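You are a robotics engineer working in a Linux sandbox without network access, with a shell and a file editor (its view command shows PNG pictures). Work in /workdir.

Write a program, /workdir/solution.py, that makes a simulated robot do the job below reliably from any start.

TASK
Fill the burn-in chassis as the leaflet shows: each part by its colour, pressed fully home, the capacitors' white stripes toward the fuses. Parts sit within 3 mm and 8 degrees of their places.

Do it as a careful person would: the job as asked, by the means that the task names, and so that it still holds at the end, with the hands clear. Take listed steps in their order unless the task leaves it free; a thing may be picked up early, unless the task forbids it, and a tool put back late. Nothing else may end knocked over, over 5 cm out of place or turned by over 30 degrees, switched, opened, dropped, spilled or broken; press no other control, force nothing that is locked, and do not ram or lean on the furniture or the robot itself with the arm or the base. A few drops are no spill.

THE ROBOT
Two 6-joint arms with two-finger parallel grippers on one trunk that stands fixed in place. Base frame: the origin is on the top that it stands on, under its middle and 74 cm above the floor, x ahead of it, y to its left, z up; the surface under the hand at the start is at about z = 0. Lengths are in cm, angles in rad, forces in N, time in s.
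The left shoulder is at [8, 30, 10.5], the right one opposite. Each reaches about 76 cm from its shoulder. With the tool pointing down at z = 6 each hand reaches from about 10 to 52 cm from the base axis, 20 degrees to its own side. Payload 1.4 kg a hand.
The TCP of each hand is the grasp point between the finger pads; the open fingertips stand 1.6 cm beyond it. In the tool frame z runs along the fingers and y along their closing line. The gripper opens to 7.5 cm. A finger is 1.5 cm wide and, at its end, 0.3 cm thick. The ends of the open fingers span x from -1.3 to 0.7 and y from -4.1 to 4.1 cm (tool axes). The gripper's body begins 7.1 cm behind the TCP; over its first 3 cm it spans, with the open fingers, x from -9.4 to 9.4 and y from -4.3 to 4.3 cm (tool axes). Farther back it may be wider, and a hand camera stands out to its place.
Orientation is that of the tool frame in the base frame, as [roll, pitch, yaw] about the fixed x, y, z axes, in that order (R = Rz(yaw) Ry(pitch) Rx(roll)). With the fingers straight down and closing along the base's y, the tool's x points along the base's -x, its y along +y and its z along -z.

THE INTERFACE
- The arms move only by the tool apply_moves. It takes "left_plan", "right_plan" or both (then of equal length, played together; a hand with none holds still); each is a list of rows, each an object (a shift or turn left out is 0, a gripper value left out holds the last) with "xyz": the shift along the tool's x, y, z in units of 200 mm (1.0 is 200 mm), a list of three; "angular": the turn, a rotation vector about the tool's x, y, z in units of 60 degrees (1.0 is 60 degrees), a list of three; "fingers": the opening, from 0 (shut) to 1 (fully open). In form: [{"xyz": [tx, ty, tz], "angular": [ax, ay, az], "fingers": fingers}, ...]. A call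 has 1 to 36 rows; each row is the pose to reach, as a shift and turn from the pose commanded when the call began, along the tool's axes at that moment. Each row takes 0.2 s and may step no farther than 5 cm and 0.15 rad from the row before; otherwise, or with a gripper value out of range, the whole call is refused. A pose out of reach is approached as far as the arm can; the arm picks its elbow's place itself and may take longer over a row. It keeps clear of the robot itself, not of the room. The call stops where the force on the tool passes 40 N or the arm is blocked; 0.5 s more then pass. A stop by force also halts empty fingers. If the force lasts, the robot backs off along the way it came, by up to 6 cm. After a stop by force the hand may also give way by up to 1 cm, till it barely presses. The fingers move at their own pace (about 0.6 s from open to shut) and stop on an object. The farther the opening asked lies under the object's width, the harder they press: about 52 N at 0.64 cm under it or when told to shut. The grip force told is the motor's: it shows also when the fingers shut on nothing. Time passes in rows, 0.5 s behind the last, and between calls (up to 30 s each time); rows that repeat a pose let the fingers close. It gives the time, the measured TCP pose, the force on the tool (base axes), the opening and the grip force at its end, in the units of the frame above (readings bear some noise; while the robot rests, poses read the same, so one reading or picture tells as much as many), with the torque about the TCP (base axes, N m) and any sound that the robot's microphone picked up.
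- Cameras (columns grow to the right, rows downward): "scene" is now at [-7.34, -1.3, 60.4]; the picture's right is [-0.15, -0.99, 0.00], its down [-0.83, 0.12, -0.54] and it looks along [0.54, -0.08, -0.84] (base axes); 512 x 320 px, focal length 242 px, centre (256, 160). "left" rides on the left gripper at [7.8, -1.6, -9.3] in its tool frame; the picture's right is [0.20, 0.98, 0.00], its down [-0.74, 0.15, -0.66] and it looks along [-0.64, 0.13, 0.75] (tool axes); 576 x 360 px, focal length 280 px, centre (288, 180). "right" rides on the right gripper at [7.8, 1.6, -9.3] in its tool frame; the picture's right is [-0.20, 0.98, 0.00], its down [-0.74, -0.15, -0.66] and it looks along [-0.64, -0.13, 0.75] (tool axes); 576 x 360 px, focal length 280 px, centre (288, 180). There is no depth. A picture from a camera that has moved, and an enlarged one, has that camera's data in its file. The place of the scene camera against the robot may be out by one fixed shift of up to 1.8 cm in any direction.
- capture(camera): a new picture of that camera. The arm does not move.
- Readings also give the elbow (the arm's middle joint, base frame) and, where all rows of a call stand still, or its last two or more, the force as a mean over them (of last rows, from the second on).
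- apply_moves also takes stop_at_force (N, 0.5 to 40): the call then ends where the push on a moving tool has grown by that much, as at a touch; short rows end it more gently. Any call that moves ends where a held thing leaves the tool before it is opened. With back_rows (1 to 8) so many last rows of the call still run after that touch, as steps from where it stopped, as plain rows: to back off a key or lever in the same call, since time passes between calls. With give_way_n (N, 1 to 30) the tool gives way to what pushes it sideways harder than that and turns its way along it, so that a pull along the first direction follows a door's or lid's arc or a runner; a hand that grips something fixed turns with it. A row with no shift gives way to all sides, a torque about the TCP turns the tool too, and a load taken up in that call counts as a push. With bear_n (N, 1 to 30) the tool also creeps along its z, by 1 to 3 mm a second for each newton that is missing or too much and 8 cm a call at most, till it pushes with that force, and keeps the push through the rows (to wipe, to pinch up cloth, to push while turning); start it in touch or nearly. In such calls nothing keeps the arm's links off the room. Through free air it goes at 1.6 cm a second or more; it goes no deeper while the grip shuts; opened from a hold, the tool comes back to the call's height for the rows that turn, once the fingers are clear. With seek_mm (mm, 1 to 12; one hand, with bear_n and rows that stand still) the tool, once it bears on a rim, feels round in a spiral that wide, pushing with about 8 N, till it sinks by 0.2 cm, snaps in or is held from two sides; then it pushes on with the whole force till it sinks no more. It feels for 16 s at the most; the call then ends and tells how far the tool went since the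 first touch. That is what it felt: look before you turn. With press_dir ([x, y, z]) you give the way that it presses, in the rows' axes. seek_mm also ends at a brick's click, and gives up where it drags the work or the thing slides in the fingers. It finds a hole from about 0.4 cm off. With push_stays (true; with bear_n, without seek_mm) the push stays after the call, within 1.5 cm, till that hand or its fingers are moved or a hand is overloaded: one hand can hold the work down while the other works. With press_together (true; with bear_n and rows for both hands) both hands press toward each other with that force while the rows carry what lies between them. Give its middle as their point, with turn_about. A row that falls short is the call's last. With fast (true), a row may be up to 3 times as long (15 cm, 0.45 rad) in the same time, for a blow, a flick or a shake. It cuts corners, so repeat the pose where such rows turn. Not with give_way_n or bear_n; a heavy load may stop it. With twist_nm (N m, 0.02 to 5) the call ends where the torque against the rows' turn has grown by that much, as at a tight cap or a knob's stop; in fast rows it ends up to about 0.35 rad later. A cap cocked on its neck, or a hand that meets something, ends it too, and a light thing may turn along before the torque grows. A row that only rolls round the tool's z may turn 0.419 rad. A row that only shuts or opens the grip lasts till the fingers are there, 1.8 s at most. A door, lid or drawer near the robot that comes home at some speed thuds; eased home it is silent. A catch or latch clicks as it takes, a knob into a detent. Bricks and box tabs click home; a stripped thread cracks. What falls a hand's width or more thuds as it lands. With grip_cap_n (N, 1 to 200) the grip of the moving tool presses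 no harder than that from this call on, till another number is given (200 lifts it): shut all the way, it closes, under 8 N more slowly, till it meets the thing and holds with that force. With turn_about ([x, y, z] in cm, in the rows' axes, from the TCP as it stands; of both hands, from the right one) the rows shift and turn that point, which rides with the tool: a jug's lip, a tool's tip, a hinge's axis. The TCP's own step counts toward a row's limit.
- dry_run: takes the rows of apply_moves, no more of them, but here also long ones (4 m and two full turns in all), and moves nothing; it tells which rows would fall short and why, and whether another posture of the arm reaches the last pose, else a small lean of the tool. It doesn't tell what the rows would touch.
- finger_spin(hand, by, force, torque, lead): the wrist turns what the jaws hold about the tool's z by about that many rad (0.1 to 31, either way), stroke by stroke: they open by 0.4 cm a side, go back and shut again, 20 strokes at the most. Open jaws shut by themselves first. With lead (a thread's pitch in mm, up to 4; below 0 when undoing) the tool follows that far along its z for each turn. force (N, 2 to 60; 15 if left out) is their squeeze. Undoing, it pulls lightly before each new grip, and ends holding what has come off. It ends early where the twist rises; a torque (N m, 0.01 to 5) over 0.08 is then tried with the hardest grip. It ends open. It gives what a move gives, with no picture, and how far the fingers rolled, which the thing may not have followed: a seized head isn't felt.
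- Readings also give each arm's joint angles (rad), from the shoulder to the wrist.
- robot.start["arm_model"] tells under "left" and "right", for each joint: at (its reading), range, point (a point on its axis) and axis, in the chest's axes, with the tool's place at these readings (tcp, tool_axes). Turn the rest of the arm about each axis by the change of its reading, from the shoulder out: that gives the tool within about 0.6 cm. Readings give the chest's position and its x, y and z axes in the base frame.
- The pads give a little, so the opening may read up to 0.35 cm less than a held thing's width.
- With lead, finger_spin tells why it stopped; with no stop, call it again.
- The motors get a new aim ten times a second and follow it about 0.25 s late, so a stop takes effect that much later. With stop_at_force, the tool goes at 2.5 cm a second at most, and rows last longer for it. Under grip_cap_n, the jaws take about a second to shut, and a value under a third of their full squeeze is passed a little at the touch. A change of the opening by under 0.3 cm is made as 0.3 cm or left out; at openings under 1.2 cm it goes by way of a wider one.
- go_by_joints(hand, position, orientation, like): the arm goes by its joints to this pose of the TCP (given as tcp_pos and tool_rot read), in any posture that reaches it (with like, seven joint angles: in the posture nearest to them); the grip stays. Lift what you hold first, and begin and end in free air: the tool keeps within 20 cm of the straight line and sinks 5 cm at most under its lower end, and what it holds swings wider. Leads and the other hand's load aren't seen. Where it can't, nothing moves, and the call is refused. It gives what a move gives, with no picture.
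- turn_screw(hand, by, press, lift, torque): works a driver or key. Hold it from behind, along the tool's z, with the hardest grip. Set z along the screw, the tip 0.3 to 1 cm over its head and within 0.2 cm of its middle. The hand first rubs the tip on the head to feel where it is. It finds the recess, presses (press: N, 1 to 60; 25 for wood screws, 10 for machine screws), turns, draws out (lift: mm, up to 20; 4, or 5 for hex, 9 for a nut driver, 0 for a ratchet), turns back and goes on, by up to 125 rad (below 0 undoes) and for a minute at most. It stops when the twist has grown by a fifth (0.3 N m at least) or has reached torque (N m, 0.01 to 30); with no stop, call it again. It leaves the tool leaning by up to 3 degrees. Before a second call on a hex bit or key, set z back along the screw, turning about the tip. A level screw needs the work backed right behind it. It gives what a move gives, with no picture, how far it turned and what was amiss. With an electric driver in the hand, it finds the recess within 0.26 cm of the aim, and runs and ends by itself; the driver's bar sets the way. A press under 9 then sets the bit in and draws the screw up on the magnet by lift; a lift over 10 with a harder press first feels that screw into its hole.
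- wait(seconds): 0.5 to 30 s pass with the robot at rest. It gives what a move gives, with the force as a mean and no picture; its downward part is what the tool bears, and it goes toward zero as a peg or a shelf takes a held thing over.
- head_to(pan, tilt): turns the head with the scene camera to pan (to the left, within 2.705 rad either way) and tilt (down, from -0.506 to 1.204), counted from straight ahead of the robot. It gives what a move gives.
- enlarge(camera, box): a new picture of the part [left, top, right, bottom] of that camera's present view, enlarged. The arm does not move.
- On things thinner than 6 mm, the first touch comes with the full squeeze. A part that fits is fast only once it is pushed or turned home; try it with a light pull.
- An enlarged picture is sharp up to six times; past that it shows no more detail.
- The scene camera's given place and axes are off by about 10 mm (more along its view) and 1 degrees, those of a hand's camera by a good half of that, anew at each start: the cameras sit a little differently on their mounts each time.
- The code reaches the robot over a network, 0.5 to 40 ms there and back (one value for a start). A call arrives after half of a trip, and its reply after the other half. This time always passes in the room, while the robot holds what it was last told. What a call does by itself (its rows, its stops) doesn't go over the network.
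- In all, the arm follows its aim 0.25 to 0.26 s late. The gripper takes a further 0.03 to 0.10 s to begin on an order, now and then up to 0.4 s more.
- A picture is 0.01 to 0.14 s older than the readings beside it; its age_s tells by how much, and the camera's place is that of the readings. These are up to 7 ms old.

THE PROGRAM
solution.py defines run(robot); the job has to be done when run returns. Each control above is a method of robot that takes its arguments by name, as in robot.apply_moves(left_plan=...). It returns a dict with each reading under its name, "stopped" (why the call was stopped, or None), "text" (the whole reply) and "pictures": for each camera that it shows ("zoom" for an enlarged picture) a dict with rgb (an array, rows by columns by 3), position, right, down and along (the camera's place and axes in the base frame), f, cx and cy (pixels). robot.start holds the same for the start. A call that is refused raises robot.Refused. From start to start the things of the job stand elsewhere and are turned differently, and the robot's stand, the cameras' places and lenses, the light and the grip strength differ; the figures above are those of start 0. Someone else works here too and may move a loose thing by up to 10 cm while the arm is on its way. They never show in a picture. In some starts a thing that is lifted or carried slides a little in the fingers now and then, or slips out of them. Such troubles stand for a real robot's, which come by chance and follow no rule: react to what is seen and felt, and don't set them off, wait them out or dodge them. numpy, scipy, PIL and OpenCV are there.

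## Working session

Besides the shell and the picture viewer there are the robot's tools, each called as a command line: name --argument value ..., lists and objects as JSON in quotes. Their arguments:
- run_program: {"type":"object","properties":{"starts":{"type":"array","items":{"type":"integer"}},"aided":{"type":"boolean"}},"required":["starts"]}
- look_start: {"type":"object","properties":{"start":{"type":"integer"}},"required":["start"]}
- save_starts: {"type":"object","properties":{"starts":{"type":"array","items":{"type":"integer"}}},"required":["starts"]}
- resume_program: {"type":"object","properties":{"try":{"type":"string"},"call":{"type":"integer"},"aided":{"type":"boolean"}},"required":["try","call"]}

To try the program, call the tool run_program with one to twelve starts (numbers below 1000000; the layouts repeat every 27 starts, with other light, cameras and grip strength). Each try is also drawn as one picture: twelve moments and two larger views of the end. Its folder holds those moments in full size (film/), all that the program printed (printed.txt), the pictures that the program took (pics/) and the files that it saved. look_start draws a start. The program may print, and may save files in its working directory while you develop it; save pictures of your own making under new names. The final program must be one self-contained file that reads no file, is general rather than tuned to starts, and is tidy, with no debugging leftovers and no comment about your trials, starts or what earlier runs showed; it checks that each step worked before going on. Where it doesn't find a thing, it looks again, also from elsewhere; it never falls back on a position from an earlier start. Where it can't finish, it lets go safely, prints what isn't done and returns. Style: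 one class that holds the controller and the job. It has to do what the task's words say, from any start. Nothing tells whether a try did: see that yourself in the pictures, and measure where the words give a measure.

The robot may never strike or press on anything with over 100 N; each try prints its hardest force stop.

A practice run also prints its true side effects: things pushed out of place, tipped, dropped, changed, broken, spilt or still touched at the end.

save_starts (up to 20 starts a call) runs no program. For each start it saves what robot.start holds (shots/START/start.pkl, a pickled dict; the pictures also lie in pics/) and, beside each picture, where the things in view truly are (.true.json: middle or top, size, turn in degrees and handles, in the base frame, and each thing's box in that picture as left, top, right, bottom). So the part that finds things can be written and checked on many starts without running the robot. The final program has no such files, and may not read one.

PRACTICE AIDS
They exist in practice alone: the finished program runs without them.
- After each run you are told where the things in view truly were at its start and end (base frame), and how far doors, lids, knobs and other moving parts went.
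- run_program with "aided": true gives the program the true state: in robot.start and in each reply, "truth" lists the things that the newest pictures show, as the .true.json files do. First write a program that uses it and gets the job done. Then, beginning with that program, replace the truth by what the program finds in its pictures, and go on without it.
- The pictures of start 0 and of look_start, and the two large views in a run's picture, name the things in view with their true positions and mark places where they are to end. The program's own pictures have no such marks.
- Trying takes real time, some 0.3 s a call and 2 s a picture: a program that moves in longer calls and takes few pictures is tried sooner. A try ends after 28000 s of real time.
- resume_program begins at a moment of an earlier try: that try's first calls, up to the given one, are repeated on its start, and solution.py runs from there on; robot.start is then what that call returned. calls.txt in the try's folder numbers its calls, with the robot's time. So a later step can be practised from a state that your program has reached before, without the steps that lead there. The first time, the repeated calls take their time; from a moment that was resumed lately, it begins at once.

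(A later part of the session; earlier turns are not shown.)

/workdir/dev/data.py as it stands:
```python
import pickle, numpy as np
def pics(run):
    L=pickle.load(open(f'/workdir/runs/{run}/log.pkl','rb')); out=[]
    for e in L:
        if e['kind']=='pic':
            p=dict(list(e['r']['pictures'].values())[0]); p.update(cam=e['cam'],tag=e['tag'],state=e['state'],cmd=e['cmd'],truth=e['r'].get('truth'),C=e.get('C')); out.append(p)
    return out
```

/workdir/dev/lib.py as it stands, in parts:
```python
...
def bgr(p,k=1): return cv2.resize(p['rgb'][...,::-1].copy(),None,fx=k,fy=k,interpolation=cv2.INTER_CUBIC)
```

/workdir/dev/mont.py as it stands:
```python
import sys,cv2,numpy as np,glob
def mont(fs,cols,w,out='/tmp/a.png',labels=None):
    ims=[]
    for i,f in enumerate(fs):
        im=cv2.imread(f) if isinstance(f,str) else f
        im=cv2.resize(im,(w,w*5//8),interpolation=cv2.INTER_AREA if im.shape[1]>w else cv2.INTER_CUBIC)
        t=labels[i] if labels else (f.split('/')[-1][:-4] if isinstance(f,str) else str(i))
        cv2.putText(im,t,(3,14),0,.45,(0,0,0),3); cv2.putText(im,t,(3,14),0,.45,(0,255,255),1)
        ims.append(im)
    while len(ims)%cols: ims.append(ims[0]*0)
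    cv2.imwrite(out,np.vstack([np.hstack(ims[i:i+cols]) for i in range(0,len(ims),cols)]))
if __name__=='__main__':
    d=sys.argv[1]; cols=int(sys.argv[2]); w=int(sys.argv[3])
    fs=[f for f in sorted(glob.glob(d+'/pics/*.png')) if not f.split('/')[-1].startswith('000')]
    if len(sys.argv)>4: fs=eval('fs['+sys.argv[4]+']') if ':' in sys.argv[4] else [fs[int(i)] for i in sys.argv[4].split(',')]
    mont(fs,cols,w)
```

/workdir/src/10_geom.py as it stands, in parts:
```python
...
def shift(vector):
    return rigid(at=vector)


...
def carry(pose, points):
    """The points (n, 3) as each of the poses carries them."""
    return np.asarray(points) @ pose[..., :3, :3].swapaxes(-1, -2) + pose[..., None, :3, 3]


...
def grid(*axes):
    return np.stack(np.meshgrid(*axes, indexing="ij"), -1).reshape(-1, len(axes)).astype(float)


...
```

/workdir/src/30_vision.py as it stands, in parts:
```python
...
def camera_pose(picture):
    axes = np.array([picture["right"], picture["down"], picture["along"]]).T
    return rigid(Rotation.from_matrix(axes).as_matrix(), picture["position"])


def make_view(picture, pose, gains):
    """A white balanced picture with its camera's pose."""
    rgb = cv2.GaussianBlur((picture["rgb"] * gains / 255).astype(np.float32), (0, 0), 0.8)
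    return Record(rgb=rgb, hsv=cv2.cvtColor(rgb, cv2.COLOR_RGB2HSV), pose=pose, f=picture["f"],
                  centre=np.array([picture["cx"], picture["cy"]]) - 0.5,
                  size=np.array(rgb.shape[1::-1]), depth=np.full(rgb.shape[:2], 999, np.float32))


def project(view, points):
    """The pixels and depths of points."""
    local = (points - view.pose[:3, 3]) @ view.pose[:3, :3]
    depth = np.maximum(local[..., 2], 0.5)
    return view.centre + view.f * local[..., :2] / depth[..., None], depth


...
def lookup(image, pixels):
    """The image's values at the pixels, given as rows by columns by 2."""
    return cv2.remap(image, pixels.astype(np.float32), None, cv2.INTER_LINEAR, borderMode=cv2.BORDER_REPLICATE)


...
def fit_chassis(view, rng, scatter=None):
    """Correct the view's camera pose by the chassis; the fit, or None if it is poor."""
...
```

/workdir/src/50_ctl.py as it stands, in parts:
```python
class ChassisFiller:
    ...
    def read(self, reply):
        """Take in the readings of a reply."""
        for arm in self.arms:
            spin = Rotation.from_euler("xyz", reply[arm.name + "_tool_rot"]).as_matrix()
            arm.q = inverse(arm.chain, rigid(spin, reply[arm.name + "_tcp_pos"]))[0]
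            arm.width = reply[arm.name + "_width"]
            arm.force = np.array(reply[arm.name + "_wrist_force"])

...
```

```bash
cd /workdir && cat dev/ctl.py dev/harness.py dev/lib.py dev/mk.sh
```

```text
BAND=np.array([7,22,17,16,11,15])*1e-3
PLAY=np.array([3.7,1.4,.6,1.8,2.,4.])*1e-3
np.set_printoptions(suppress=True,linewidth=200,precision=2)
class Ctl(Bot):
    def __init__(s,robot):
        super().__init__(robot)
        s.out=open('out.txt','w')
        s.qc={h:s.qr(h) for h in s.k}; s.cal={h:np.zeros(24) for h in s.k}; s.obs={h:[] for h in s.k}; s.M={}; s.M0={}
        s.org=None
    def say(s,*a): print(*a,file=s.out,flush=True)
    def qr(s,h): return s.k[h].ik(s.T(h),s.q(h))[0]
    def sat(s,h): return np.clip((s.qc[h]-s.qr(h))/BAND,-1,1)
    def model(s,h,q,sat=0,v=None):
        v=s.cal[h] if v is None else v
        return pose(rv(v[15:18]),v[12:15])@s.k[h].fk(q+v[:6]-(PLAY+v[6:12])*sat)@pose(rv(v[21:24]),v[18:21])
    def tool(s,h): return s.model(h,s.qr(h),s.sat(h))
    def solve(s,h,T,q=None):
        v=s.cal[h]; q=s.qr(h) if q is None else q
        q,e=s.k[h].ik(inv(pose(rv(v[15:18]),v[12:15]))@T@inv(pose(rv(v[21:24]),v[18:21])),q+v[:6])
        return q-v[:6],e
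    def sync(s,h,T=None):
        T=s.T(h) if T is None else T
        s.jgo(h,T); s.qc[h]=s.k[h].ik(T,s.q(h))[0]
    def play(s,h,qs,fingers=None,**kw):
        k=s.k[h]; qs=[np.clip(q,k.rng[:,0]+.003,k.rng[:,1]-.003) for q in qs]; rows=[]; a=s.qc[h]
        for q in qs:
            n=1
            while True:
                Ts=[k.fk(a+(q-a)*i/n) for i in range(n+1)]
                if all(np.linalg.norm(A[:3,3]-B[:3,3])<4.7 and np.linalg.norm(logr(A[:3,:3].T@B[:3,:3]))<.143 for A,B in zip(Ts,Ts[1:])): break
                n+=1
            rows+=Ts[1:]; a=q
        for i in range(0,len(rows),36):
            r=s.path(h,rows[i:i+36],fingers,**kw)
            if r['stopped']: s.say('STOP',r['stopped']); s.qc[h]=s.qr(h); return r
        s.qc[h]=a; return r
    def glide(s,h,Ts,fingers=None,step=1.5,hold=1,extra=0,**kw):
        Ts=Ts if isinstance(Ts,list) else [Ts]
        A=s.tool(h); q=s.qr(h); qs=[q]
        for B in Ts:
            w=logr(A[:3,:3].T@B[:3,:3]); d=B[:3,3]-A[:3,3]; n=max(1,int(np.ceil(max(np.linalg.norm(d)/step,np.linalg.norm(w)/.1))))
            for i in range(1,n+1):
                q,e=s.solve(h,pose(A[:3,:3]@rv(w*i/n),A[:3,3]+d*i/n),q); qs.append(q)
            A=B
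        if e>.1: s.say('unreachable',e)
        qs=np.array(qs); rows=[]; pos=qs[0].copy(); lead=np.zeros(6)
        for q in qs[1:]:
            mv=np.abs(q-pos)>.002; lead=np.where(mv,np.sign(q-pos)*(BAND+PLAY),lead); pos=np.where(mv,q,pos); rows.append(q+lead+extra)
        return s.play(h,rows+[rows[-1]]*hold,fingers,**kw)
    def travel(s,h,T,fingers=None):
        q,e=s.solve(h,T)
        if e>.1: s.say('unreachable travel',e)
        return s.play(h,[q+np.sign(q-s.qr(h))*BAND*.8],fingers)
    def err(s,h,T):
        A=s.tool(h); return np.r_[A[:3,3]-T[:3,3],np.degrees(logr(A[:3,:3]@T[:3,:3].T))]
    def fingers(s,h):
        L=[]; M=None; Z=[]
        for f in(1,0):
            s.grip(h,f); s.last=s.r.wait(seconds=.5)
            if M is None: p=s.cap(h); M=inv(s.T(h))@camT(p); aim=(s.T(h)@[.7,0,1.2,1])[:3]
            z=s.zat(h,p,aim,2.2); Z.append((z,s.last[h+'_width'],cv2.GaussianBlur(z['rgb'][...,0].astype(np.float32),(0,0),.8)))
        for i,(z,w,g) in enumerate(Z):
            a=proj(z,M,[[0,-1,1.6],[0,1,1.6]]); d=a[1]-a[0]; up=np.array([d[1],-d[0]])/np.linalg.norm(d)
            thr=(np.percentile(g,3)+np.median(g[:100]))/2
            yx=np.argwhere((g<thr)&(Z[1-i][2]>g*1.5))[:,::-1]
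            for X in([[.7,-w/2-.16,1.6],[.7,w/2+.16,1.6]] if i==0 else [[.7,0,1.6]]):
                c=yx[np.linalg.norm(yx-proj(z,M,X),axis=1)<80]; t=c@up; L.append((z,X,c[t>t.max()-3].mean(0)+up*1.5))
        r=least_squares(lambda v:np.r_[np.concatenate([proj(z,upd(M,v),X)-a for z,X,a in L]),v[:3]/.6,v[3:]/.01],np.zeros(6))
        s.M[h]=upd(M,r.x); s.say('mount',h,r.x,r.fun[:6]); s.grip(h,1)
    def observe(s,h):
        p=s.cap(h,'cal'); C0=s.tool(h)@s.M[h]
        try: C,uv,j,rms=pnp(p,s.org,C0)
        except Exception as e: s.say('pnp fail'); return None
        if len(j)<10 or rms>.3: s.say('pnp poor',len(j),rms); return None
        B=C@inv(s.M[h]); s.say('obs',len(j),s.err(h,B)); s.obs[h].append((s.qr(h),s.sat(h),B))
        sig=np.r_[[.03]*6,[.0015]*6,[.4]*3,[.015]*3,[.15]*3,[.01]*3]
        def f(u):
            o=[]
            for q,sat,B in s.obs[h]:
                A=s.model(h,q,sat,u*sig); o.append(np.r_[A[:3,3]-B[:3,3],logr(A[:3,:3]@B[:3,:3].T)*15]/.04)
            return np.r_[np.concatenate(o),u]
        s.cal[h]=least_squares(f,s.cal[h]/sig,max_nfev=4).x*sig
        return B
    def lean(s,h,P,yaw,tilt):
        az=np.arctan2(P[1]-(30 if h=='left' else -30),P[0]-6)
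        return pose(rv(np.array([np.sin(az),-np.cos(az),0])*tilt)@down(yaw),P)
    def calibrate(s,h):
        sg=1 if h=='right' else -1; x,y=s.org
        s.sync(h,pose(down(1.*sg,0),[13,-16*sg,7])); s.fingers(h)
        s.travel(h,s.lean(h,[20,-16*sg,12],.6*sg,.1))
        for dx,dy,z,yaw,tilt in[(-9,-4,12,.5,.1),(-4,-2,9,-.4,.25),(-7,-2,12,.2,.4),(-4,-12,10,1.,.05),(-1,-12,10,1.9,.2),(-7,-7,9,.6,0)]:
            s.travel(h,s.lean(h,[x+dx,y+dy*sg,z],yaw*sg,tilt)); s.last=s.r.wait(seconds=.5); s.observe(h)
        s.say('cal',s.cal[h])
    def truth(s,name,near,r=None):
        T=[t for t in (r or s.last)['truth'] if name in t['name']]
        if not T: return None
        t=min(T,key=lambda t:np.linalg.norm(np.array(t['centre'])-near)); return t['centre'],t['yaw'],t['tilt']
def run(robot):
    b=Ctl(robot)
    try: job(b)
    finally: b.save()


# ---- dev harness
import pickle,time,traceback,sys,os,copy
np.set_printoptions(suppress=True,linewidth=220,precision=2)
OUT=open('out.txt','w')
class Spy:
    def __init__(s,r): s._r=r; s.start=r.start; s.Refused=r.Refused; s.n=0; s.log=[]; s.last=r.start; s.t=r.start.get('time_s',0); s.truth=r.start.get('truth')
    def __getattr__(s,k):
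        f=getattr(s._r,k)
        def g(**kw):
            r=f(**kw); s.n+=1; s.last=r; s.t=r.get('time_s',s.t); s.truth=r.get('truth') or s.truth
            if r.get('stopped') or 'reach' in r['text'] or 'would' in r['text'] or 'sound' in r['text']: say('  !!',k,r.get('stopped'),[l for l in r['text'].split('\n') if not l.startswith(('left','right','chest','head','time'))or 'row' in l])
            return r
        return g
SPY=None
def say(*a): print(f'[{SPY.n:4d} {SPY.t:6.1f}]',*a,file=OUT,flush=True)
def make(robot,state=None):
    global SPY
    SPY=Spy(robot)
    if state is None: return ChassisFiller(SPY)
    j=ChassisFiller.__new__(ChassisFiller); j.__dict__.update(pickle.load(open(state,'rb'))); j.robot=SPY; SPY.n=j.__dict__.pop('_n'); return j
def dump(j,name): pickle.dump({k:v for k,v in j.__dict__.items() if k!='robot'}|{'_n':SPY.n},open(name,'wb'))
import glob,sys,pickle,time
sys.path.insert(0,'/workdir/dev')
for _f in sorted(glob.glob('/workdir/src/*.py')): exec(compile(open(_f).read(),_f,'exec'))
from data import pics
from mont import mont
np.set_printoptions(suppress=True,linewidth=200,precision=2)
def overlay(view,shape,pose,img=None,col=(255,0,255),k=1):
    if img is None: img=cv2.resize((view.rgb[...,::-1]*255).clip(0,255).astype(np.uint8),None,fx=k,fy=k,interpolation=cv2.INTER_CUBIC)
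    P,n=outline(view,shape,pose); uv,z=project(view,P)
    if len(uv):
        vis=z<lookup(view.depth,uv[None])[0]+.3
        for p,v in zip((uv+.5)*k-.5,vis): cv2.circle(img,tuple(int(x) for x in (p*8).round()),6,col if v else (120,120,120),-1,cv2.LINE_AA,3)
    if shape.name!='chassis':
        kd=KINDS[shape.name]
        for x,y,_,_ in kd.pins:
            a=(project(view,carry(pose,[[x,y,kd.half[2]],[x,y,kd.half[2]+kd.pin]]))[0]+.5)*k-.5; cv2.line(img,*[tuple(int(t) for t in (p*8).round()) for p in a],(0,255,0),1,cv2.LINE_AA,3)
    return img
def wire(view,bodies,img,k=1,col=(0,255,255)):
    for b in bodies:
        P=b.points; on=np.abs(P@b.planes[:,:3].T+b.planes[:,3])<2e-3
        for i in range(len(P)):
            for j in range(i):
                if (on[i]&on[j]).sum()>=2:
                    uv,z=project(view,P[[i,j]])
                    if z.min()>1: cv2.line(img,*[tuple(int(t) for t in ((p+.5)*k-.5).round().clip(-9999,9999)) for p in uv],col,1,cv2.LINE_AA)
    return img
def readT(s,h): return rigid(Rotation.from_euler('xyz',s[h+'_tool_rot']).as_matrix(),s[h+'_tcp_pos'])
def bgr(p,k=1): return cv2.resize(p['rgb'][...,::-1].copy(),None,fx=k,fy=k,interpolation=cv2.INTER_CUBIC)
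#!/bin/bash
cd /workdir; if [ -z "$1" ]; then cat src/*.py > solution.py; else cat src/*.py dev/harness.py "$@" > solution.py; fi; python3 -m py_compile solution.py
```

View /workdir/start0/pics/000_scene.png

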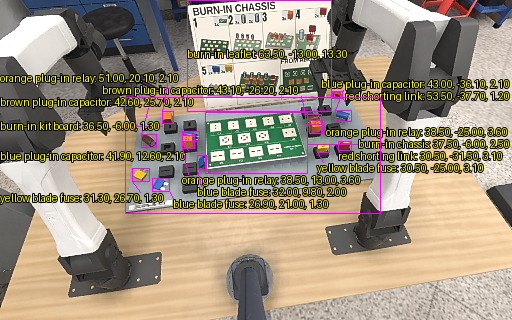

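```bash
cd /workdir && cat dev/t3.py dev/t4.py dev/e13.py; ls runs; ls shots/0 shots/0/*
```

```text
exec(open('/workdir/dev/lib.py').read())
rng=np.random.default_rng(0); CASES=[]
for run in('017_start16','017_start23'):
    st=pickle.load(open(f'/workdir/runs/{run}/state.pkl','rb')); W=shift([-st['org'][0],-st['org'][1],0]); P=pics(run); G={}
    for cam in('scene','left','right'):
        C=[]
        for p in P:
            if p['cam']==cam and p['tag'] in('cal','chassis'):
                v=make_view(p,W@camera_pose(p),1.)
                hb=[] if cam=='scene' else hand_bodies(7.5,[])
                if hb: mask_off(v,[moved(b,v.pose@invert(st['M'][cam])) for b in hb])
                f=fit_chassis(v,rng,[1.5,1.5,.6,.03,.03,.04])
                if f is None: print('poor'); continue
                if cam=='scene': S=v.pose
                mask_off(v,FIXTURES+[moved(b,v.pose@invert(st['M'][cam])) for b in hb]); C.append(board_colours(v))
        G[cam]=BOARD_COLOUR/np.median(np.concatenate(C),0)
    for i,t in enumerate(st['P']):
        name=[k for k in KINDS if k in t['name']][0]; col=t['name'].split()[0]; c=carry(W,[t['centre']])[0]; views=[]
        for p in P:
            if p['tag']==f'z{i}': views.append(mask_off(make_view(p,S,G['scene']),FIXTURES))
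            if p['tag']==f'hz{i}':
                C=W@p['C']; views.insert(0,mask_off(make_view(p,C,G[p['cam']]),FIXTURES+[moved(b,C@invert(st['M'][p['cam']])) for b in hand_bodies(7.5,[])]))
        CASES.append(Record(name=name,col=col,c=c,t=t,views=views))
pickle.dump(CASES,open('/tmp/cases.pkl','wb'))
exec(open('/workdir/dev/lib.py').read())
CASES=pickle.load(open('/tmp/cases.pkl','rb')); rng=np.random.default_rng(0); ims=[]
def desc(k,f):
    X=f.pose; c=X[:3,3]+X[:3,2]*KINDS[k.name].pin/2; return f'{c-k.c} tilt {np.degrees(np.arccos(-X[2,2])):3.0f} pin {np.degrees(np.arctan2(X[1,2],X[0,2])):4.0f} sc {f.score:.2f} sh {f.share:.2f}'
for n,k in enumerate(CASES):
    S=SHAPES[k.name]; v=k.views[-1]; t=time.time(); near=[b for b in FIXTURES if distance([b],k.c[None],5)[0]<5]
    F=fit_loose([v],S,k.col,resting_poses(v,S,project(v,k.c+rng.normal(size=3)*.2)[0],near,rng),near,rng); t1=time.time()-t
    seeds=np.r_[[f.pose for f in F],resting_poses(v,S,project(v,F[0].pose[:3,3])[0],near,rng)]
    H=fit_loose(k.views,S,k.col,seeds,near,rng); k.fit=H[0]
    alt=[f for f in H if f.pose[:3,2]@H[0].pose[:3,2]<.7]
    print(n,k.col[:3],k.name[:4],k.t['tilt'],(k.t['yaw']+270)%360-180,'|',desc(k,F[0]),'|',desc(k,H[0]),'mg %.2f'%(H[0].score-alt[0].score if alt else 9),'t %.1f %.1f'%(t1,time.time()-t-t1))
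    for w,o in zip(k.views,H[0].shifts):
        im=overlay(w,S,shift(o)@H[0].pose); u,z=project(w,H[0].pose[:3,3]); r=3.2*w.f/z; M=np.array([[r/80,0,u[0]-r],[0,r/80,u[1]-r]]); im=cv2.warpAffine(im,M,(160,160),flags=cv2.WARP_INVERSE_MAP|cv2.INTER_AREA); cv2.putText(im,str(n),(2,12),0,.45,(0,255,255)); ims.append(im)
while len(ims)%12: ims.append(ims[0]*0)
cv2.imwrite('/tmp/a.png',np.vstack([np.hstack(ims[i:i+12]) for i in range(0,len(ims),12)])); pickle.dump(CASES,open('/tmp/cases2.pkl','wb'))
def job(b):
    st=pickle.load(open('/workdir/runs/010_start0/state.pkl','rb')); b.__dict__.update({k:st[k] for k in('cal','obs','M','org')})
    b.last=b.r.wait(seconds=.5); b.sync('right'); b.sync('left'); b.head(0,1.1); sc=b.cap('scene')
    def tr(name,P):
        c,y,t=b.truth(name,np.array(P),b.log[-1]['r']); return np.array(c),y,t
    def snap(h,tag):
        p=b.cap(h,tag); b.zat(h,p,(b.T(h)@[0,0,1.5,1])[:3],2.,tag)
    h='left'; pd=-33; d=np.array([np.cos(np.radians(pd)),np.sin(np.radians(pd)),0]); P=np.array([31.3,26.7,1.3])
    g=P-d*(1.7-1.3); R=down(np.radians(pd)); G=pose(R,np.r_[g[:2],.98+1.6])
    b.travel(h,b.lean(h,g+[-2,0,9],np.radians(pd),.1),4.6/7.5); b.travel(h,G@pose(None,[0,0,-4])); snap(h,'pre'); b.say(tr('yellow',P))
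    b.glide(h,G); b.say('at',b.err(h,G)); b.grip(h,0,grip_cap_n=200); b.last=b.r.wait(seconds=.5)
    b.glide(h,pose(None,[0,0,7])@G); snap(h,'held'); c,y,t=tr('yellow',P); b.say(c,y,t,(inv(b.tool(h))@np.r_[c,1])[:3])
    GA=pose(np.array([[0,0,-1],[0,1,0],[1,0,0.]]).T,[-1.25,0,1.3])
    rng=np.random.default_rng(0); best=(-1,)
    for i in range(400):
        sg=rng.choice([-1,1]); GB=pose(np.array([[0,-sg,0],[sg,0,0],[0,0,1.]]).T,[0,-.3*sg,-.2])
        X=pose(rv([0,0,rng.uniform(1.0,2.6)])@rv([0,rng.uniform(1.57,2.5),0])@rv([0,0,rng.uniform(-.6,.6)]),[rng.uniform(18,30),rng.uniform(-8,8),16])
        qa,ea=b.solve('left',X@GA)
        if ea>.01: continue
        qb,eb=b.solve('right',X@GB)
        if eb>.01: continue
        m=min(np.minimum(q-b.k[hh].rng[:,0],b.k[hh].rng[:,1]-q).min() for q,hh in((qa,'left'),(qb,'right')))
        if m>best[0]: best=(m,X,GB,qa,qb)
    m,X,GB,qa,qb=best; b.say(m,X,qa,qb)
    b.sync('left',X@GA); b.travel('left',X@GA)
    X=b.tool('left')@inv(GA)
    b.sync('right',X@GB@pose(None,[0,0,-8])); b.grip('right',2.6/7.5)
    for dz in(4,2.5,1.5,.7,0):
        T=X@GB@pose(None,[0,0,-dz]); r=b.glide('right',T,step=.7); b.say(dz,b.err('right',T),b.F('right'),b.F('left'),r['text'][:150].replace('\n',' | ')); snap('right',f'app{dz}'); c,y,t=tr('yellow',P); b.say('  in B',(inv(b.tool('right'))@np.r_[c,1])[:3],y,t)
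    b.zat('scene',sc,X[:3,3],3); snap('left','both')
    r=b.grip('right',0); b.last=b.r.wait(seconds=.5); b.say(r['text'])
    r=b.grip('left',4.6/7.5); b.say(r['text'][:200]); snap('right','taken')
    r=b.glide('left',b.tool('left')@pose(None,[0,0,-6])); b.say(r['text'][:200])
    snap('right','taken2'); c,y,t=tr('yellow',P); b.say('  in B',(inv(b.tool('right'))@np.r_[c,1])[:3],y,t,b.last['right_width'])
    b.sync('left',pose(down(0,.1),[28,32,14]))
    T=pose(down(np.pi/2),[32.2,-11.4,8]); b.sync('right',T); b.glide('right',T); snap('right','hover'); c,y,t=tr('yellow',P); b.say('  in B',(inv(b.tool('right'))@np.r_[c,1])[:3],y,t)
003_start0
004_start3
005_start0
006_start0
007_start0
007_start3
008_start0
008_start7
009_start0
010_start0
011_start0
012_start0
013_start0
014_start0
015_start0
016_start0
017_start10
017_start14
017_start15
017_start16
017_start19
017_start2
017_start20
017_start23
017_start25
017_start8
018_start0
018_start14
019_start0
020_start0
020_start27
shots/0/start.pkl

shots/0:
pics
start.pkl

shots/0/pics:
000_left.json
000_left.png
000_left.true.json
000_right.json
000_right.png
000_right.true.json
000_scene.json
000_scene.png
000_scene.true.json
```

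```bash
cd /workdir && cat > /tmp/x.py <<'E'
exec(open('/workdir/dev/lib.py').read())
for run in ['017_start16','017_start23','017_start10','017_start14','017_start2','006_start0']:
    try:
        P=pics(run); print(run,len(P),[ (p['tag'],p['cam'],p['rgb'].shape[:2],round(p['f'])) for p in P][:14])
    except Exception as e: print(run,e)
P=pics('017_start16')
ims=[bgr(p) for p in P if p['tag'] in('full','chassis','leaflet','tile')]
print([i.shape for i in ims])
ims=[cv2.resize(i,(640,400)) for i in ims][:6]
while len(ims)%2: ims.append(ims[0]*0)
cv2.imwrite('/tmp/a.png',np.vstack([np.hstack(ims[i:i+2]) for i in range(0,len(ims),2)]))
E
python3 /tmp/x.py; cat dev/e11.py | head -60; cat dev/data.py; cat shots/0/pics/000_scene.true.json | head -c 1500
```

```text
017_start16 63 [('first', 'scene', (320, 512), 228), ('full', 'scene', (320, 512), 228), ('chassis', 'scene', (320, 512), 685), ('leaflet', 'scene', (320, 512), 685), ('tile', 'scene', (320, 512), 434), ('tile', 'scene', (320, 512), 434), ('z0', 'scene', (320, 512), 1369), ('z1', 'scene', (320, 512), 1368), ('z2', 'scene', (320, 512), 1369), ('z3', 'scene', (320, 512), 1371), ('z4', 'scene', (320, 512), 1369), ('z5', 'scene', (320, 512), 1371), ('z6', 'scene', (320, 512), 1371), ('z7', 'scene', (320, 512), 1368)]
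017_start23 63 [('first', 'scene', (320, 512), 247), ('full', 'scene', (320, 512), 247), ('chassis', 'scene', (320, 512), 742), ('leaflet', 'scene', (320, 512), 741), ('tile', 'scene', (320, 512), 469), ('tile', 'scene', (320, 512), 470), ('z0', 'scene', (320, 512), 1481), ('z1', 'scene', (320, 512), 1481), ('z2', 'scene', (320, 512), 1481), ('z3', 'scene', (320, 512), 1483), ('z4', 'scene', (320, 512), 1482), ('z5', 'scene', (320, 512), 1483), ('z6', 'scene', (320, 512), 1481), ('z7', 'scene', (320, 512), 1483)]
017_start10 1 [('first', 'scene', (320, 512), 229)]
017_start14 1 [('first', 'scene', (320, 512), 228)]
017_start2 1 [('first', 'scene', (320, 512), 258)]
006_start0 32 [('wide', 'scene', (320, 512), 242), ('chassis', 'scene', (320, 512), 1017), ('', 'scene', (320, 512), 1452), ('', 'scene', (320, 512), 1451), ('', 'scene', (320, 512), 1451), ('', 'scene', (320, 512), 1452), ('', 'scene', (320, 512), 1451), ('', 'scene', (320, 512), 1451), ('', 'scene', (320, 512), 1453), ('', 'scene', (320, 512), 1453), ('', 'scene', (320, 512), 1452), ('', 'scene', (320, 512), 605), ('cal', 'right', (360, 576), 280), ('cal', 'right', (360, 576), 280)]
[(320, 512, 3), (320, 512, 3), (320, 512, 3), (320, 512, 3), (320, 512, 3)]
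def job(b):
    for h,sg in(('left',1),('right',-1)):
        b.sync(h,pose(down(1.3*sg),[12,53*sg,14]))
    b.head(-.25,.9); p=b.cap('scene','first'); T=b.log[-1]['r']['truth']
    b.org=[t for t in T if 'chassis' in t['name']][0]['centre'][:2]; x,y=b.org
    b.head(float(np.arctan2(y,x+7)),.9); sc=b.cap('scene','full'); T=b.log[-1]['r']['truth']
    b.zat('scene',sc,[x,y,4],3,'chassis'); b.zat('scene',sc,[x+20,y-15,9],3,'leaflet')
    for dy in(22,-22): b.zat('scene',sc,[x-2,y+dy,1],1.9,'tile')
    P=[t for t in T if 'burn' not in t['name']]
    for i,t in enumerate(P): b.zat('scene',sc,t['centre'],6,f'z{i}')
    rng=np.random.default_rng(int(x*100+y*10+P[0]['centre'][0]*10))
    for h,sg in(('left',1),('right',-1)):
        b.calibrate(h)
        for i,t in enumerate(P):
            c=np.array(t['centre'])
            if (c[1]>y-3)!=(h=='left'): continue
            d=c[:2]-[6,30*sg]; r=np.linalg.norm(d); az=np.arctan2(d[1],d[0]); r2=min(max(r-4,17),41)
            G=b.lean(h,[6+r2*np.cos(az),30*sg+r2*np.sin(az),12],az+rng.uniform(-.9,.9),np.clip((r2-30)*.035,0,.4))
            try: b.sync(h,G)
            except Exception as e: b.say('refused',e); continue
            p=b.cap(h,f'h{i}'); C=b.tool(h)@b.M[h]; b.log[-1]['C']=C
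            q=(camT(p)@inv(C)@np.r_[c,1])[:3]; b.zat(h,p,q,2.2,f'hz{i}'); b.log[-1]['C']=C
        b.sync(h,pose(down(1.3*sg),[12,53*sg,14]))
    pickle.dump({k:getattr(b,k) for k in('cal','obs','M','org')}|dict(P=P),open('state.pkl','wb'))
import pickle, numpy as np
def pics(run):
    L=pickle.load(open(f'/workdir/runs/{run}/log.pkl','rb')); out=[]
    for e in L:
        if e['kind']=='pic':
            p=dict(list(e['r']['pictures'].values())[0]); p.update(cam=e['cam'],tag=e['tag'],state=e['state'],cmd=e['cmd'],truth=e['r'].get('truth'),C=e.get('C')); out.append(p)
    return out
{"time_s": 0.0, "things": [{"name": "blue plug-in capacitor", "centre": [41.9, 12.6, 2.1], "size": [2.5, 2.5, 4.8], "yaw": 155.0, "tilt": 90, "foot_top_z": [0.3, 3.8], "box": [182, 131, 199, 141]}, {"name": "brown plug-in capacitor", "centre": [42.6, 25.7, 2.1], "size": [2.5, 2.5, 4.8], "yaw": 135.0, "tilt": 90, "foot_top_z": [0.6, 3.5], "box": [141, 134, 156, 147]}, {"name": "brown plug-in capacitor", "centre": [43.1, -26.2, 2.1], "size": [2.5, 2.5, 4.8], "yaw": 7.0, "tilt": 90, "foot_top_z": [0.7, 3.4], "box": [305, 114, 321, 124]}, {"name": "blue plug-in capacitor", "centre": [43.0, -36.1, 2.1], "size": [2.5, 2.5, 4.8], "yaw": 147.0, "tilt": 90, "foot_top_z": [0.4, 3.7], "box": [335, 110, 351, 121]}, {"name": "orange plug-in relay", "centre": [38.5, 13.0, 3.6], "size": [2.8, 2.6, 4.1], "yaw": -90.0, "tilt": 0, "foot_top_z": [1.5, 5.6], "box": [182, 135, 194, 148]}, {"name": "orange plug-in relay", "centre": [51.0, 20.1, 2.1], "size": [2.8, 2.6, 4.1], "yaw": -89.0, "tilt": 90, "foot_top_z": [0.8, 3.4], "box": [162, 111, 173, 123]}, {"name": "orange plug-in relay", "centre": [38.5, -25.0, 3.6], "size": [2.8, 2.6, 4.1], "yaw": -90.0, "tilt": 0, "foot_top_z": [1.5, 5.6], "box": [309, 120, 322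, 133]}, {"name": "red shorting link", "centre": [53.5, -37.7, 1.2], "size": [3.1, 1.2, 4.2], "yaw": 73.0, "tilt": 109, "foot_top_z": [0.0, 2.5], "box": [332, 91, 342, 98]}, {"name": "red shorting link", "centre": [30.5, -31.5, 3.1], "size": [3.1, 1.2, 4.2], "yaw": -90.0, "tilt": 0, "foot_
```

View /tmp/a.png

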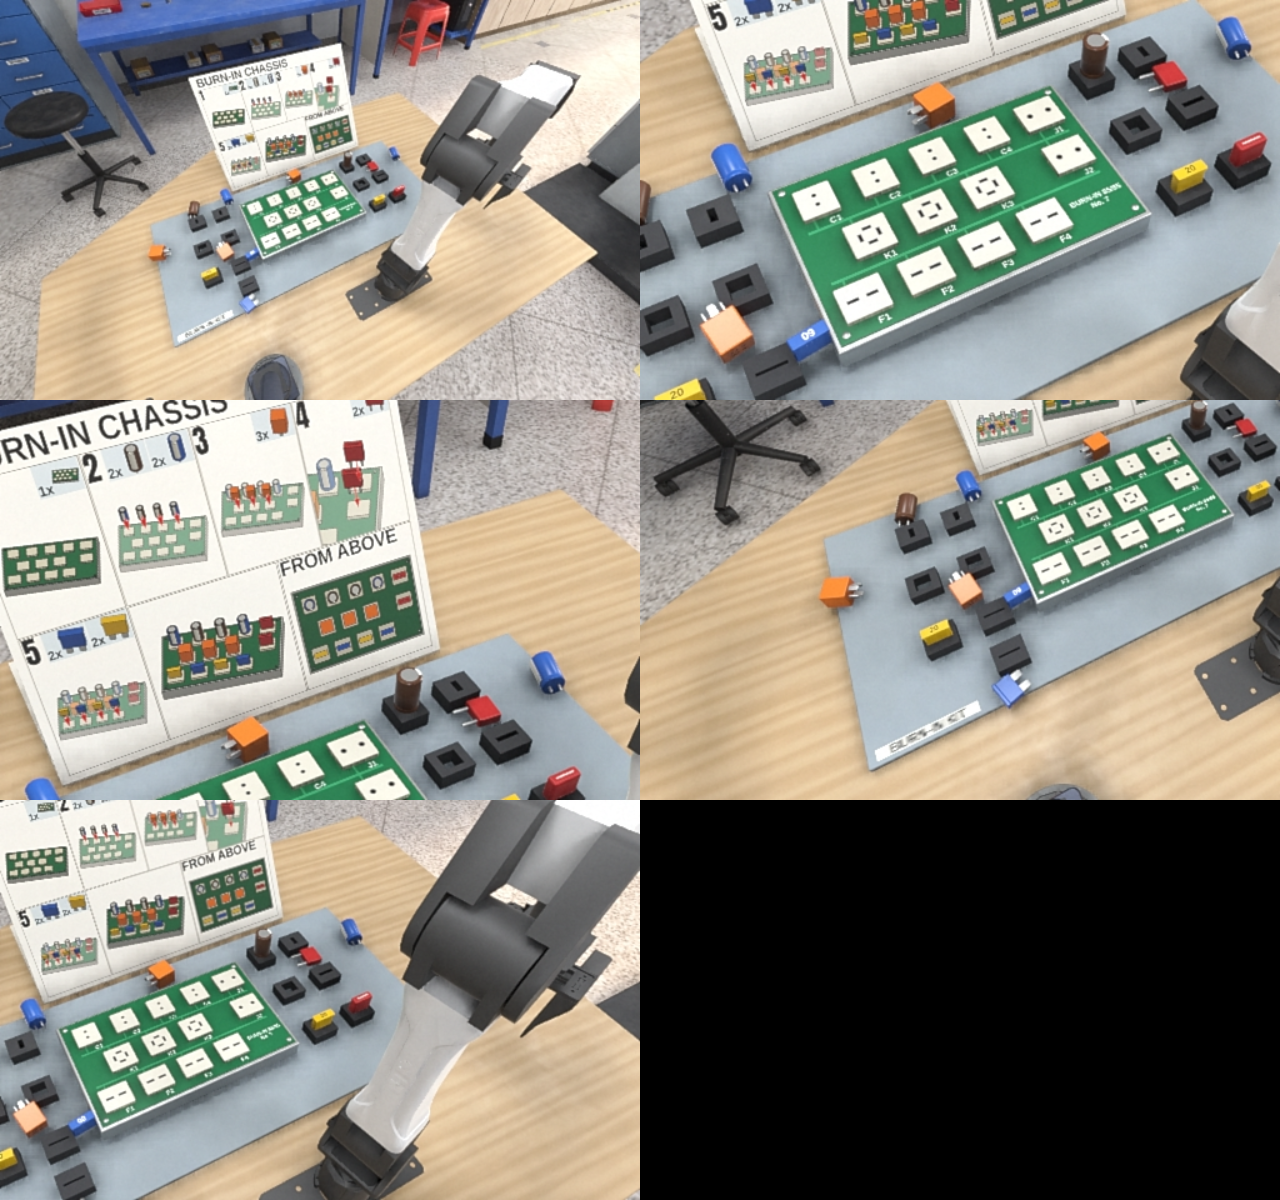

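```bash
cd /workdir && cat > /tmp/x.py <<'E'
exec(open('/workdir/dev/lib.py').read())
import json
for s in range(0,27):
    T=json.load(open(f'shots/{s}/pics/000_scene.true.json'))['things']
    c=[t for t in T if 'chassis' in t['name']][0]; l=[t for t in T if 'leaflet' in t['name']][0]
    st=pickle.load(open(f'shots/{s}/start.pkl','rb'))
    if s<9 or s%6==0: print(s,c['centre'],c['yaw'],np.array(l['centre'])-c['centre'],l['size'],l['yaw'],l['tilt'],st['head pan, tilt'])
rng=np.random.default_rng(0); ims=[]
for run in('017_start16','017_start23'):
    st=pickle.load(open(f'/workdir/runs/{run}/state.pkl','rb')); W=shift([-st['org'][0],-st['org'][1],0]); P=pics(run)
    p=[p for p in P if p['tag']=='chassis'][0]; v=make_view(p,W@camera_pose(p),1.); fit_chassis(v,rng,[1.5,1.5,.6,.03,.03,.04])
    p=[p for p in P if p['tag']=='leaflet'][0]; w=make_view(p,v.pose,1.)
    l=[t for t in P[1]['truth'] if 'leaflet' in t['name']][0]; print(carry(W,[l['centre']]),l)
    for lean in (.45,):
        # rectify on plane through foot x=16.4
        g=grid(np.linspace(30,-2,480),np.linspace(20,-36,840)); pts=np.c_[16.4+g[:,0]*np.sin(lean),g[:,1],g[:,0]*np.cos(lean)]
        ims.append((lookup(w.rgb,project(w,pts)[0].reshape(480,840,2))[...,::-1]*255).clip(0,255).astype(np.uint8))
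cv2.imwrite('/tmp/a.png',np.vstack(ims))
E
python3 /tmp/x.py
```

```text
0 [37.5, -6.0, 2.5] -90.0 [26.  -7.  10.8] [42.0, 19.3, 26.5] -90.0 0 [-0.148, 0.998]
1 [37.5, -16.0, 2.5] -90.0 [26.  -7.  10.8] [42.0, 19.3, 26.5] -90.0 0 [-0.112, 0.953]
2 [37.5, -6.0, 2.5] -90.0 [26.  -7.  10.8] [42.0, 19.3, 26.5] -90.0 0 [-0.122, 1.042]
3 [37.5, -11.0, 2.5] -90.0 [26.  -7.  10.8] [42.0, 19.3, 26.5] -90.0 0 [-0.058, 0.829]
4 [37.5, -6.0, 2.5] -90.0 [26.  -7.  10.8] [42.0, 19.3, 26.5] -90.0 0 [-0.234, 1.0]
5 [37.5, -16.0, 2.5] -90.0 [26.  -7.  10.8] [42.0, 19.3, 26.5] -90.0 0 [-0.461, 1.026]
6 [37.5, -16.0, 2.5] -90.0 [ 26.2 -10.2  10.8] [42.0, 19.3, 26.5] -90.0 0 [-0.562, 0.967]
7 [37.5, -11.0, 2.5] -90.0 [26.5 -8.2 10.8] [42.0, 19.3, 26.5] -89.0 0 [-0.136, 0.942]
8 [37.5, -16.0, 2.5] -90.0 [26.  -7.  10.8] [42.0, 19.3, 26.5] -90.0 0 [-0.124, 0.997]
12 [37.5, -16.0, 2.5] -90.0 [26.  -7.  10.8] [42.0, 19.3, 26.5] -90.0 0 [-0.124, 0.934]Traceback (most recent call last):
  File "/tmp/x.py", line 5, in <module>
    c=[t for t in T if 'chassis' in t['name']][0]; l=[t for t in T if 'leaflet' in t['name']][0]
      ~~~~~~~~~~~~~~~~~~~~~~~~~~~~~~~~~~~~~~~~^^^
IndexError: list index out of range
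```

View /tmp/a.png

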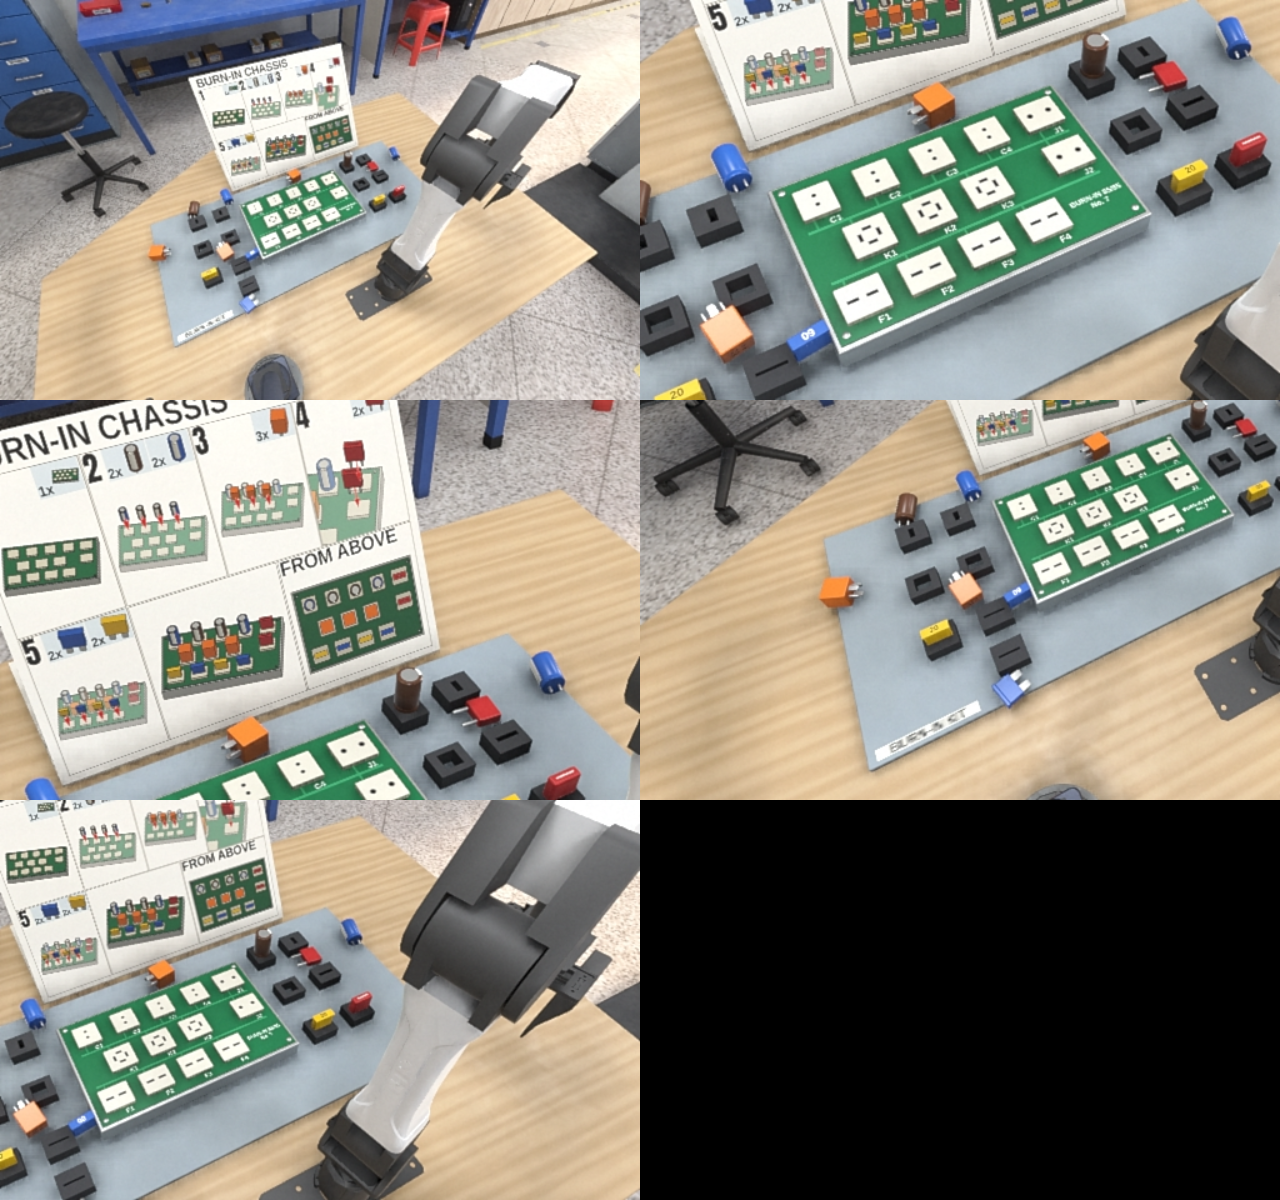

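```bash
cd /workdir && python3 - <<'E'
s=open('/tmp/x.py').read()
s=s.replace("""    c=[t for t in T if 'chassis' in t['name']][0]; l=[t for t in T if 'leaflet' in t['name']][0]
    st=pickle.load(open(f'shots/{s}/start.pkl','rb'))
    if s<9 or s%6==0: print(s,c['centre'],c['yaw'],np.array(l['centre'])-c['centre'],l['size'],l['yaw'],l['tilt'],st['head pan, tilt'])""","""    c=[t for t in T if 'chassis' in t['name']]; l=[t for t in T if 'leaflet' in t['name']]
    st=pickle.load(open(f'shots/{s}/start.pkl','rb'))
    if not c or not l: print(s,'missing',len(c),len(l),st['head pan, tilt']); continue
    c=c[0]; l=l[0]
    if s>8: print(s,c['centre'],np.array(l['centre'])-c['centre'],l['yaw'],st['head pan, tilt'])""")
open('/tmp/x.py','w').write(s)
E
python3 /tmp/x.py
```

```text
9 [37.5, -16.0, 2.5] [26.4 -7.5 10.8] -90.0 [-0.246, 1.014]
10 [37.5, -11.0, 2.5] [26.5 -8.4 10.8] -90.0 [-0.278, 0.958]
11 [37.5, -16.0, 2.5] [26.  -7.  10.8] -90.0 [-0.415, 0.944]
12 [37.5, -16.0, 2.5] [26.  -7.  10.8] -90.0 [-0.124, 0.934]
13 [37.5, -6.0, 2.5] [26.  -7.  10.8] -90.0 [-0.152, 0.935]
14 [37.5, -16.0, 2.5] [ 26.3 -10.1  10.8] -89.0 [-0.405, 1.07]
15 [37.5, -16.0, 2.5] [26.  -7.  10.8] -90.0 [-0.044, 0.981]
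16 missing 0 0 [-0.44, 0.998]
17 [37.5, -16.0, 2.5] [26.  -7.  10.8] -90.0 [-0.194, 0.918]
18 [37.5, -11.0, 2.5] [26.  -7.  10.8] -90.0 [-0.168, 1.004]
19 [37.5, -16.0, 2.5] [26.  -7.  10.8] -90.0 [-0.197, 0.845]
20 [37.5, -6.0, 2.5] [26.  -7.  10.8] -90.0 [-0.234, 0.991]
21 [37.5, -11.0, 2.5] [26.  -7.  10.8] -90.0 [-0.291, 1.028]
22 [37.5, -16.0, 2.5] [26.  -7.  10.8] -90.0 [-0.147, 1.018]
23 [32.5, -21.0, 2.5] [ 26.5 -11.4  10.8] -90.0 [-0.496, 0.948]
24 missing 0 0 [-0.241, 1.009]
25 [32.5, -11.0, 2.5] [26.4 -9.2 10.8] -91.0 [-0.152, 1.094]
26 [37.5, -11.0, 2.5] [26.  -7.  10.8] -90.0 [0.056, 0.806]Traceback (most recent call last):
  File "/tmp/x.py", line 15, in <module>
    l=[t for t in P[1]['truth'] if 'leaflet' in t['name']][0]; print(carry(W,[l['centre']]),l)
      ~~~~~~~~~~~~~~~~~~~~~~~~~~~~~~~~~~~~~~~~~~~~~~~~~~~~^^^
IndexError: list index out of range
```

View /tmp/a.png

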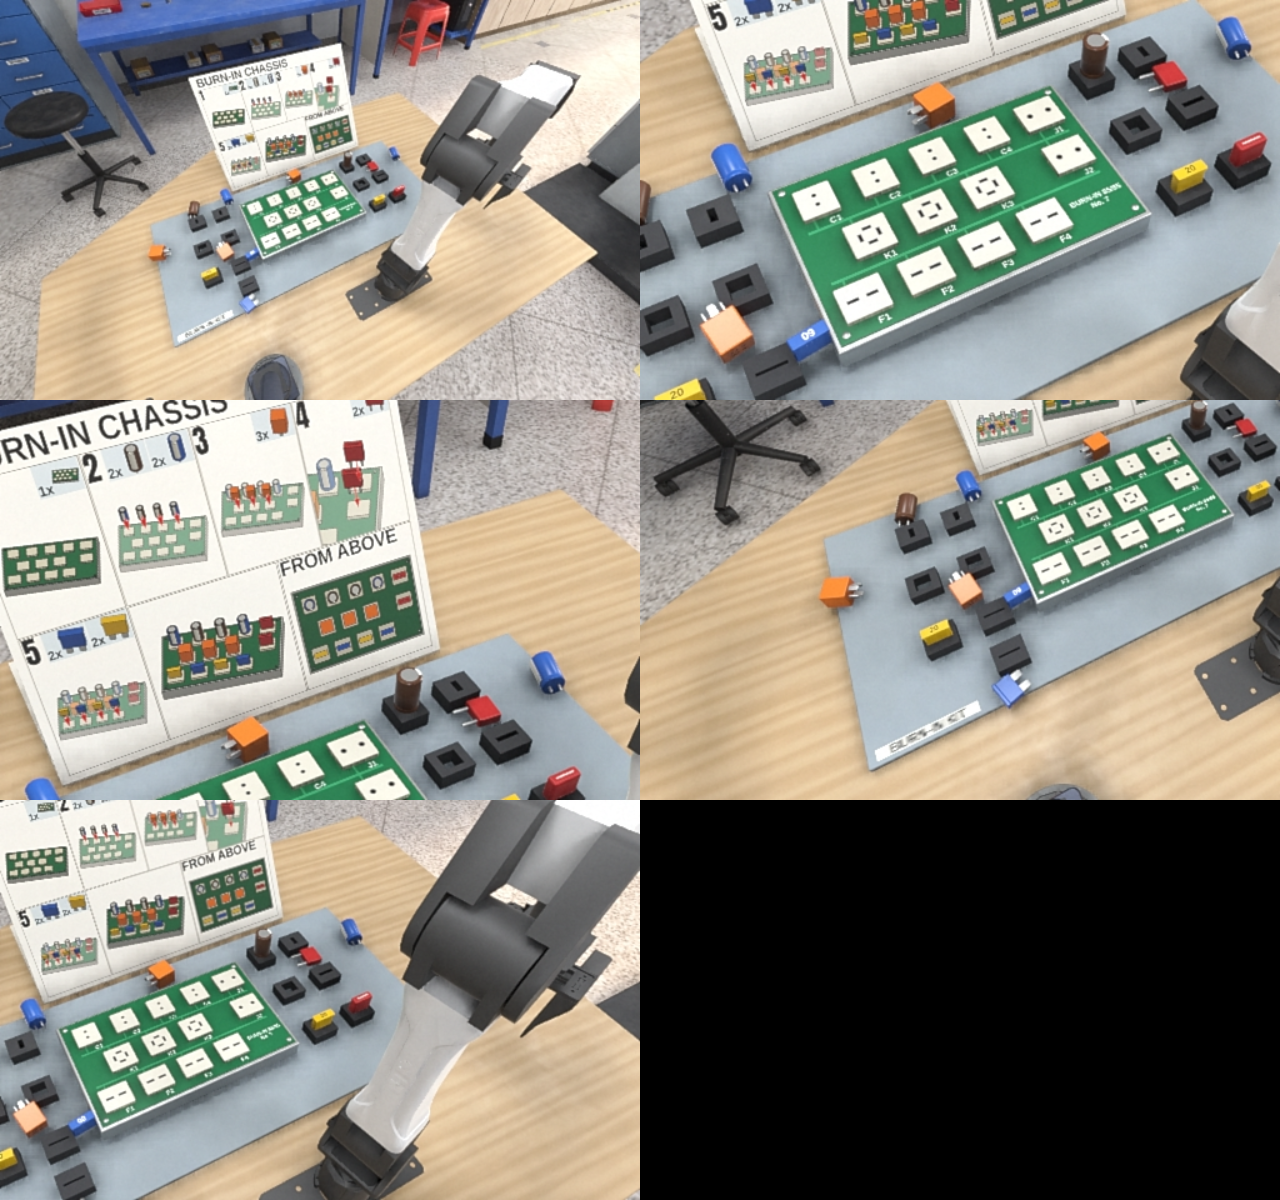

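```bash
cd /workdir && python3 - <<'E'
s=open('/tmp/x.py').read()
a=s.index('for s in range'); b=s.index('rng=')
s=s[:a]+s[b:]
s=s.replace("    l=[t for t in P[1]['truth'] if 'leaflet' in t['name']][0]; print(carry(W,[l['centre']]),l)\n","    print([t['name'] for t in P[1]['truth']][-4:])\n")
s=s.replace("cv2.imwrite('/tmp/a.png',np.vstack(ims))","ims.append(np.hstack([cv2.resize(cv2.imread(f'shots/{s}/pics/000_scene.png'),(420,262)) for s in (16,24)])); cv2.imwrite('/tmp/a.png',np.vstack(ims))")
open('/tmp/x.py','w').write(s)
E
python3 /tmp/x.py; head -c 600 shots/16/pics/000_scene.true.json
```

```text
['yellow blade fuse', 'blue blade fuse', 'burn-in chassis', 'burn-in kit board']
['yellow blade fuse', 'blue blade fuse', 'burn-in chassis', 'burn-in kit board']
{"time_s": 0.0, "things": [{"name": "blue plug-in capacitor", "centre": [45.9, -5.0, 2.0], "size": [2.5, 2.5, 4.8], "yaw": 90.0, "tilt": 91, "foot_top_z": [0.6, 3.5], "box": [185, 122, 196, 135]}, {"name": "brown plug-in capacitor", "centre": [45.8, 4.0, 2.0], "size": [2.5, 2.5, 4.8], "yaw": -108.0, "tilt": 90, "foot_top_z": [0.6, 3.5], "box": [159, 130, 169, 144]}, {"name": "brown plug-in capacitor", "centre": [41.5, -40.0, 4.2], "size": [2.5, 2.5, 4.8], "yaw": 0.0, "tilt": 0, "foot_top_z": [1.8, 6.6], "box": [285, 95, 293, 108]}, {"name": "blue plug-in capacitor", "centre": [38.9, -55.7, 2.1
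```

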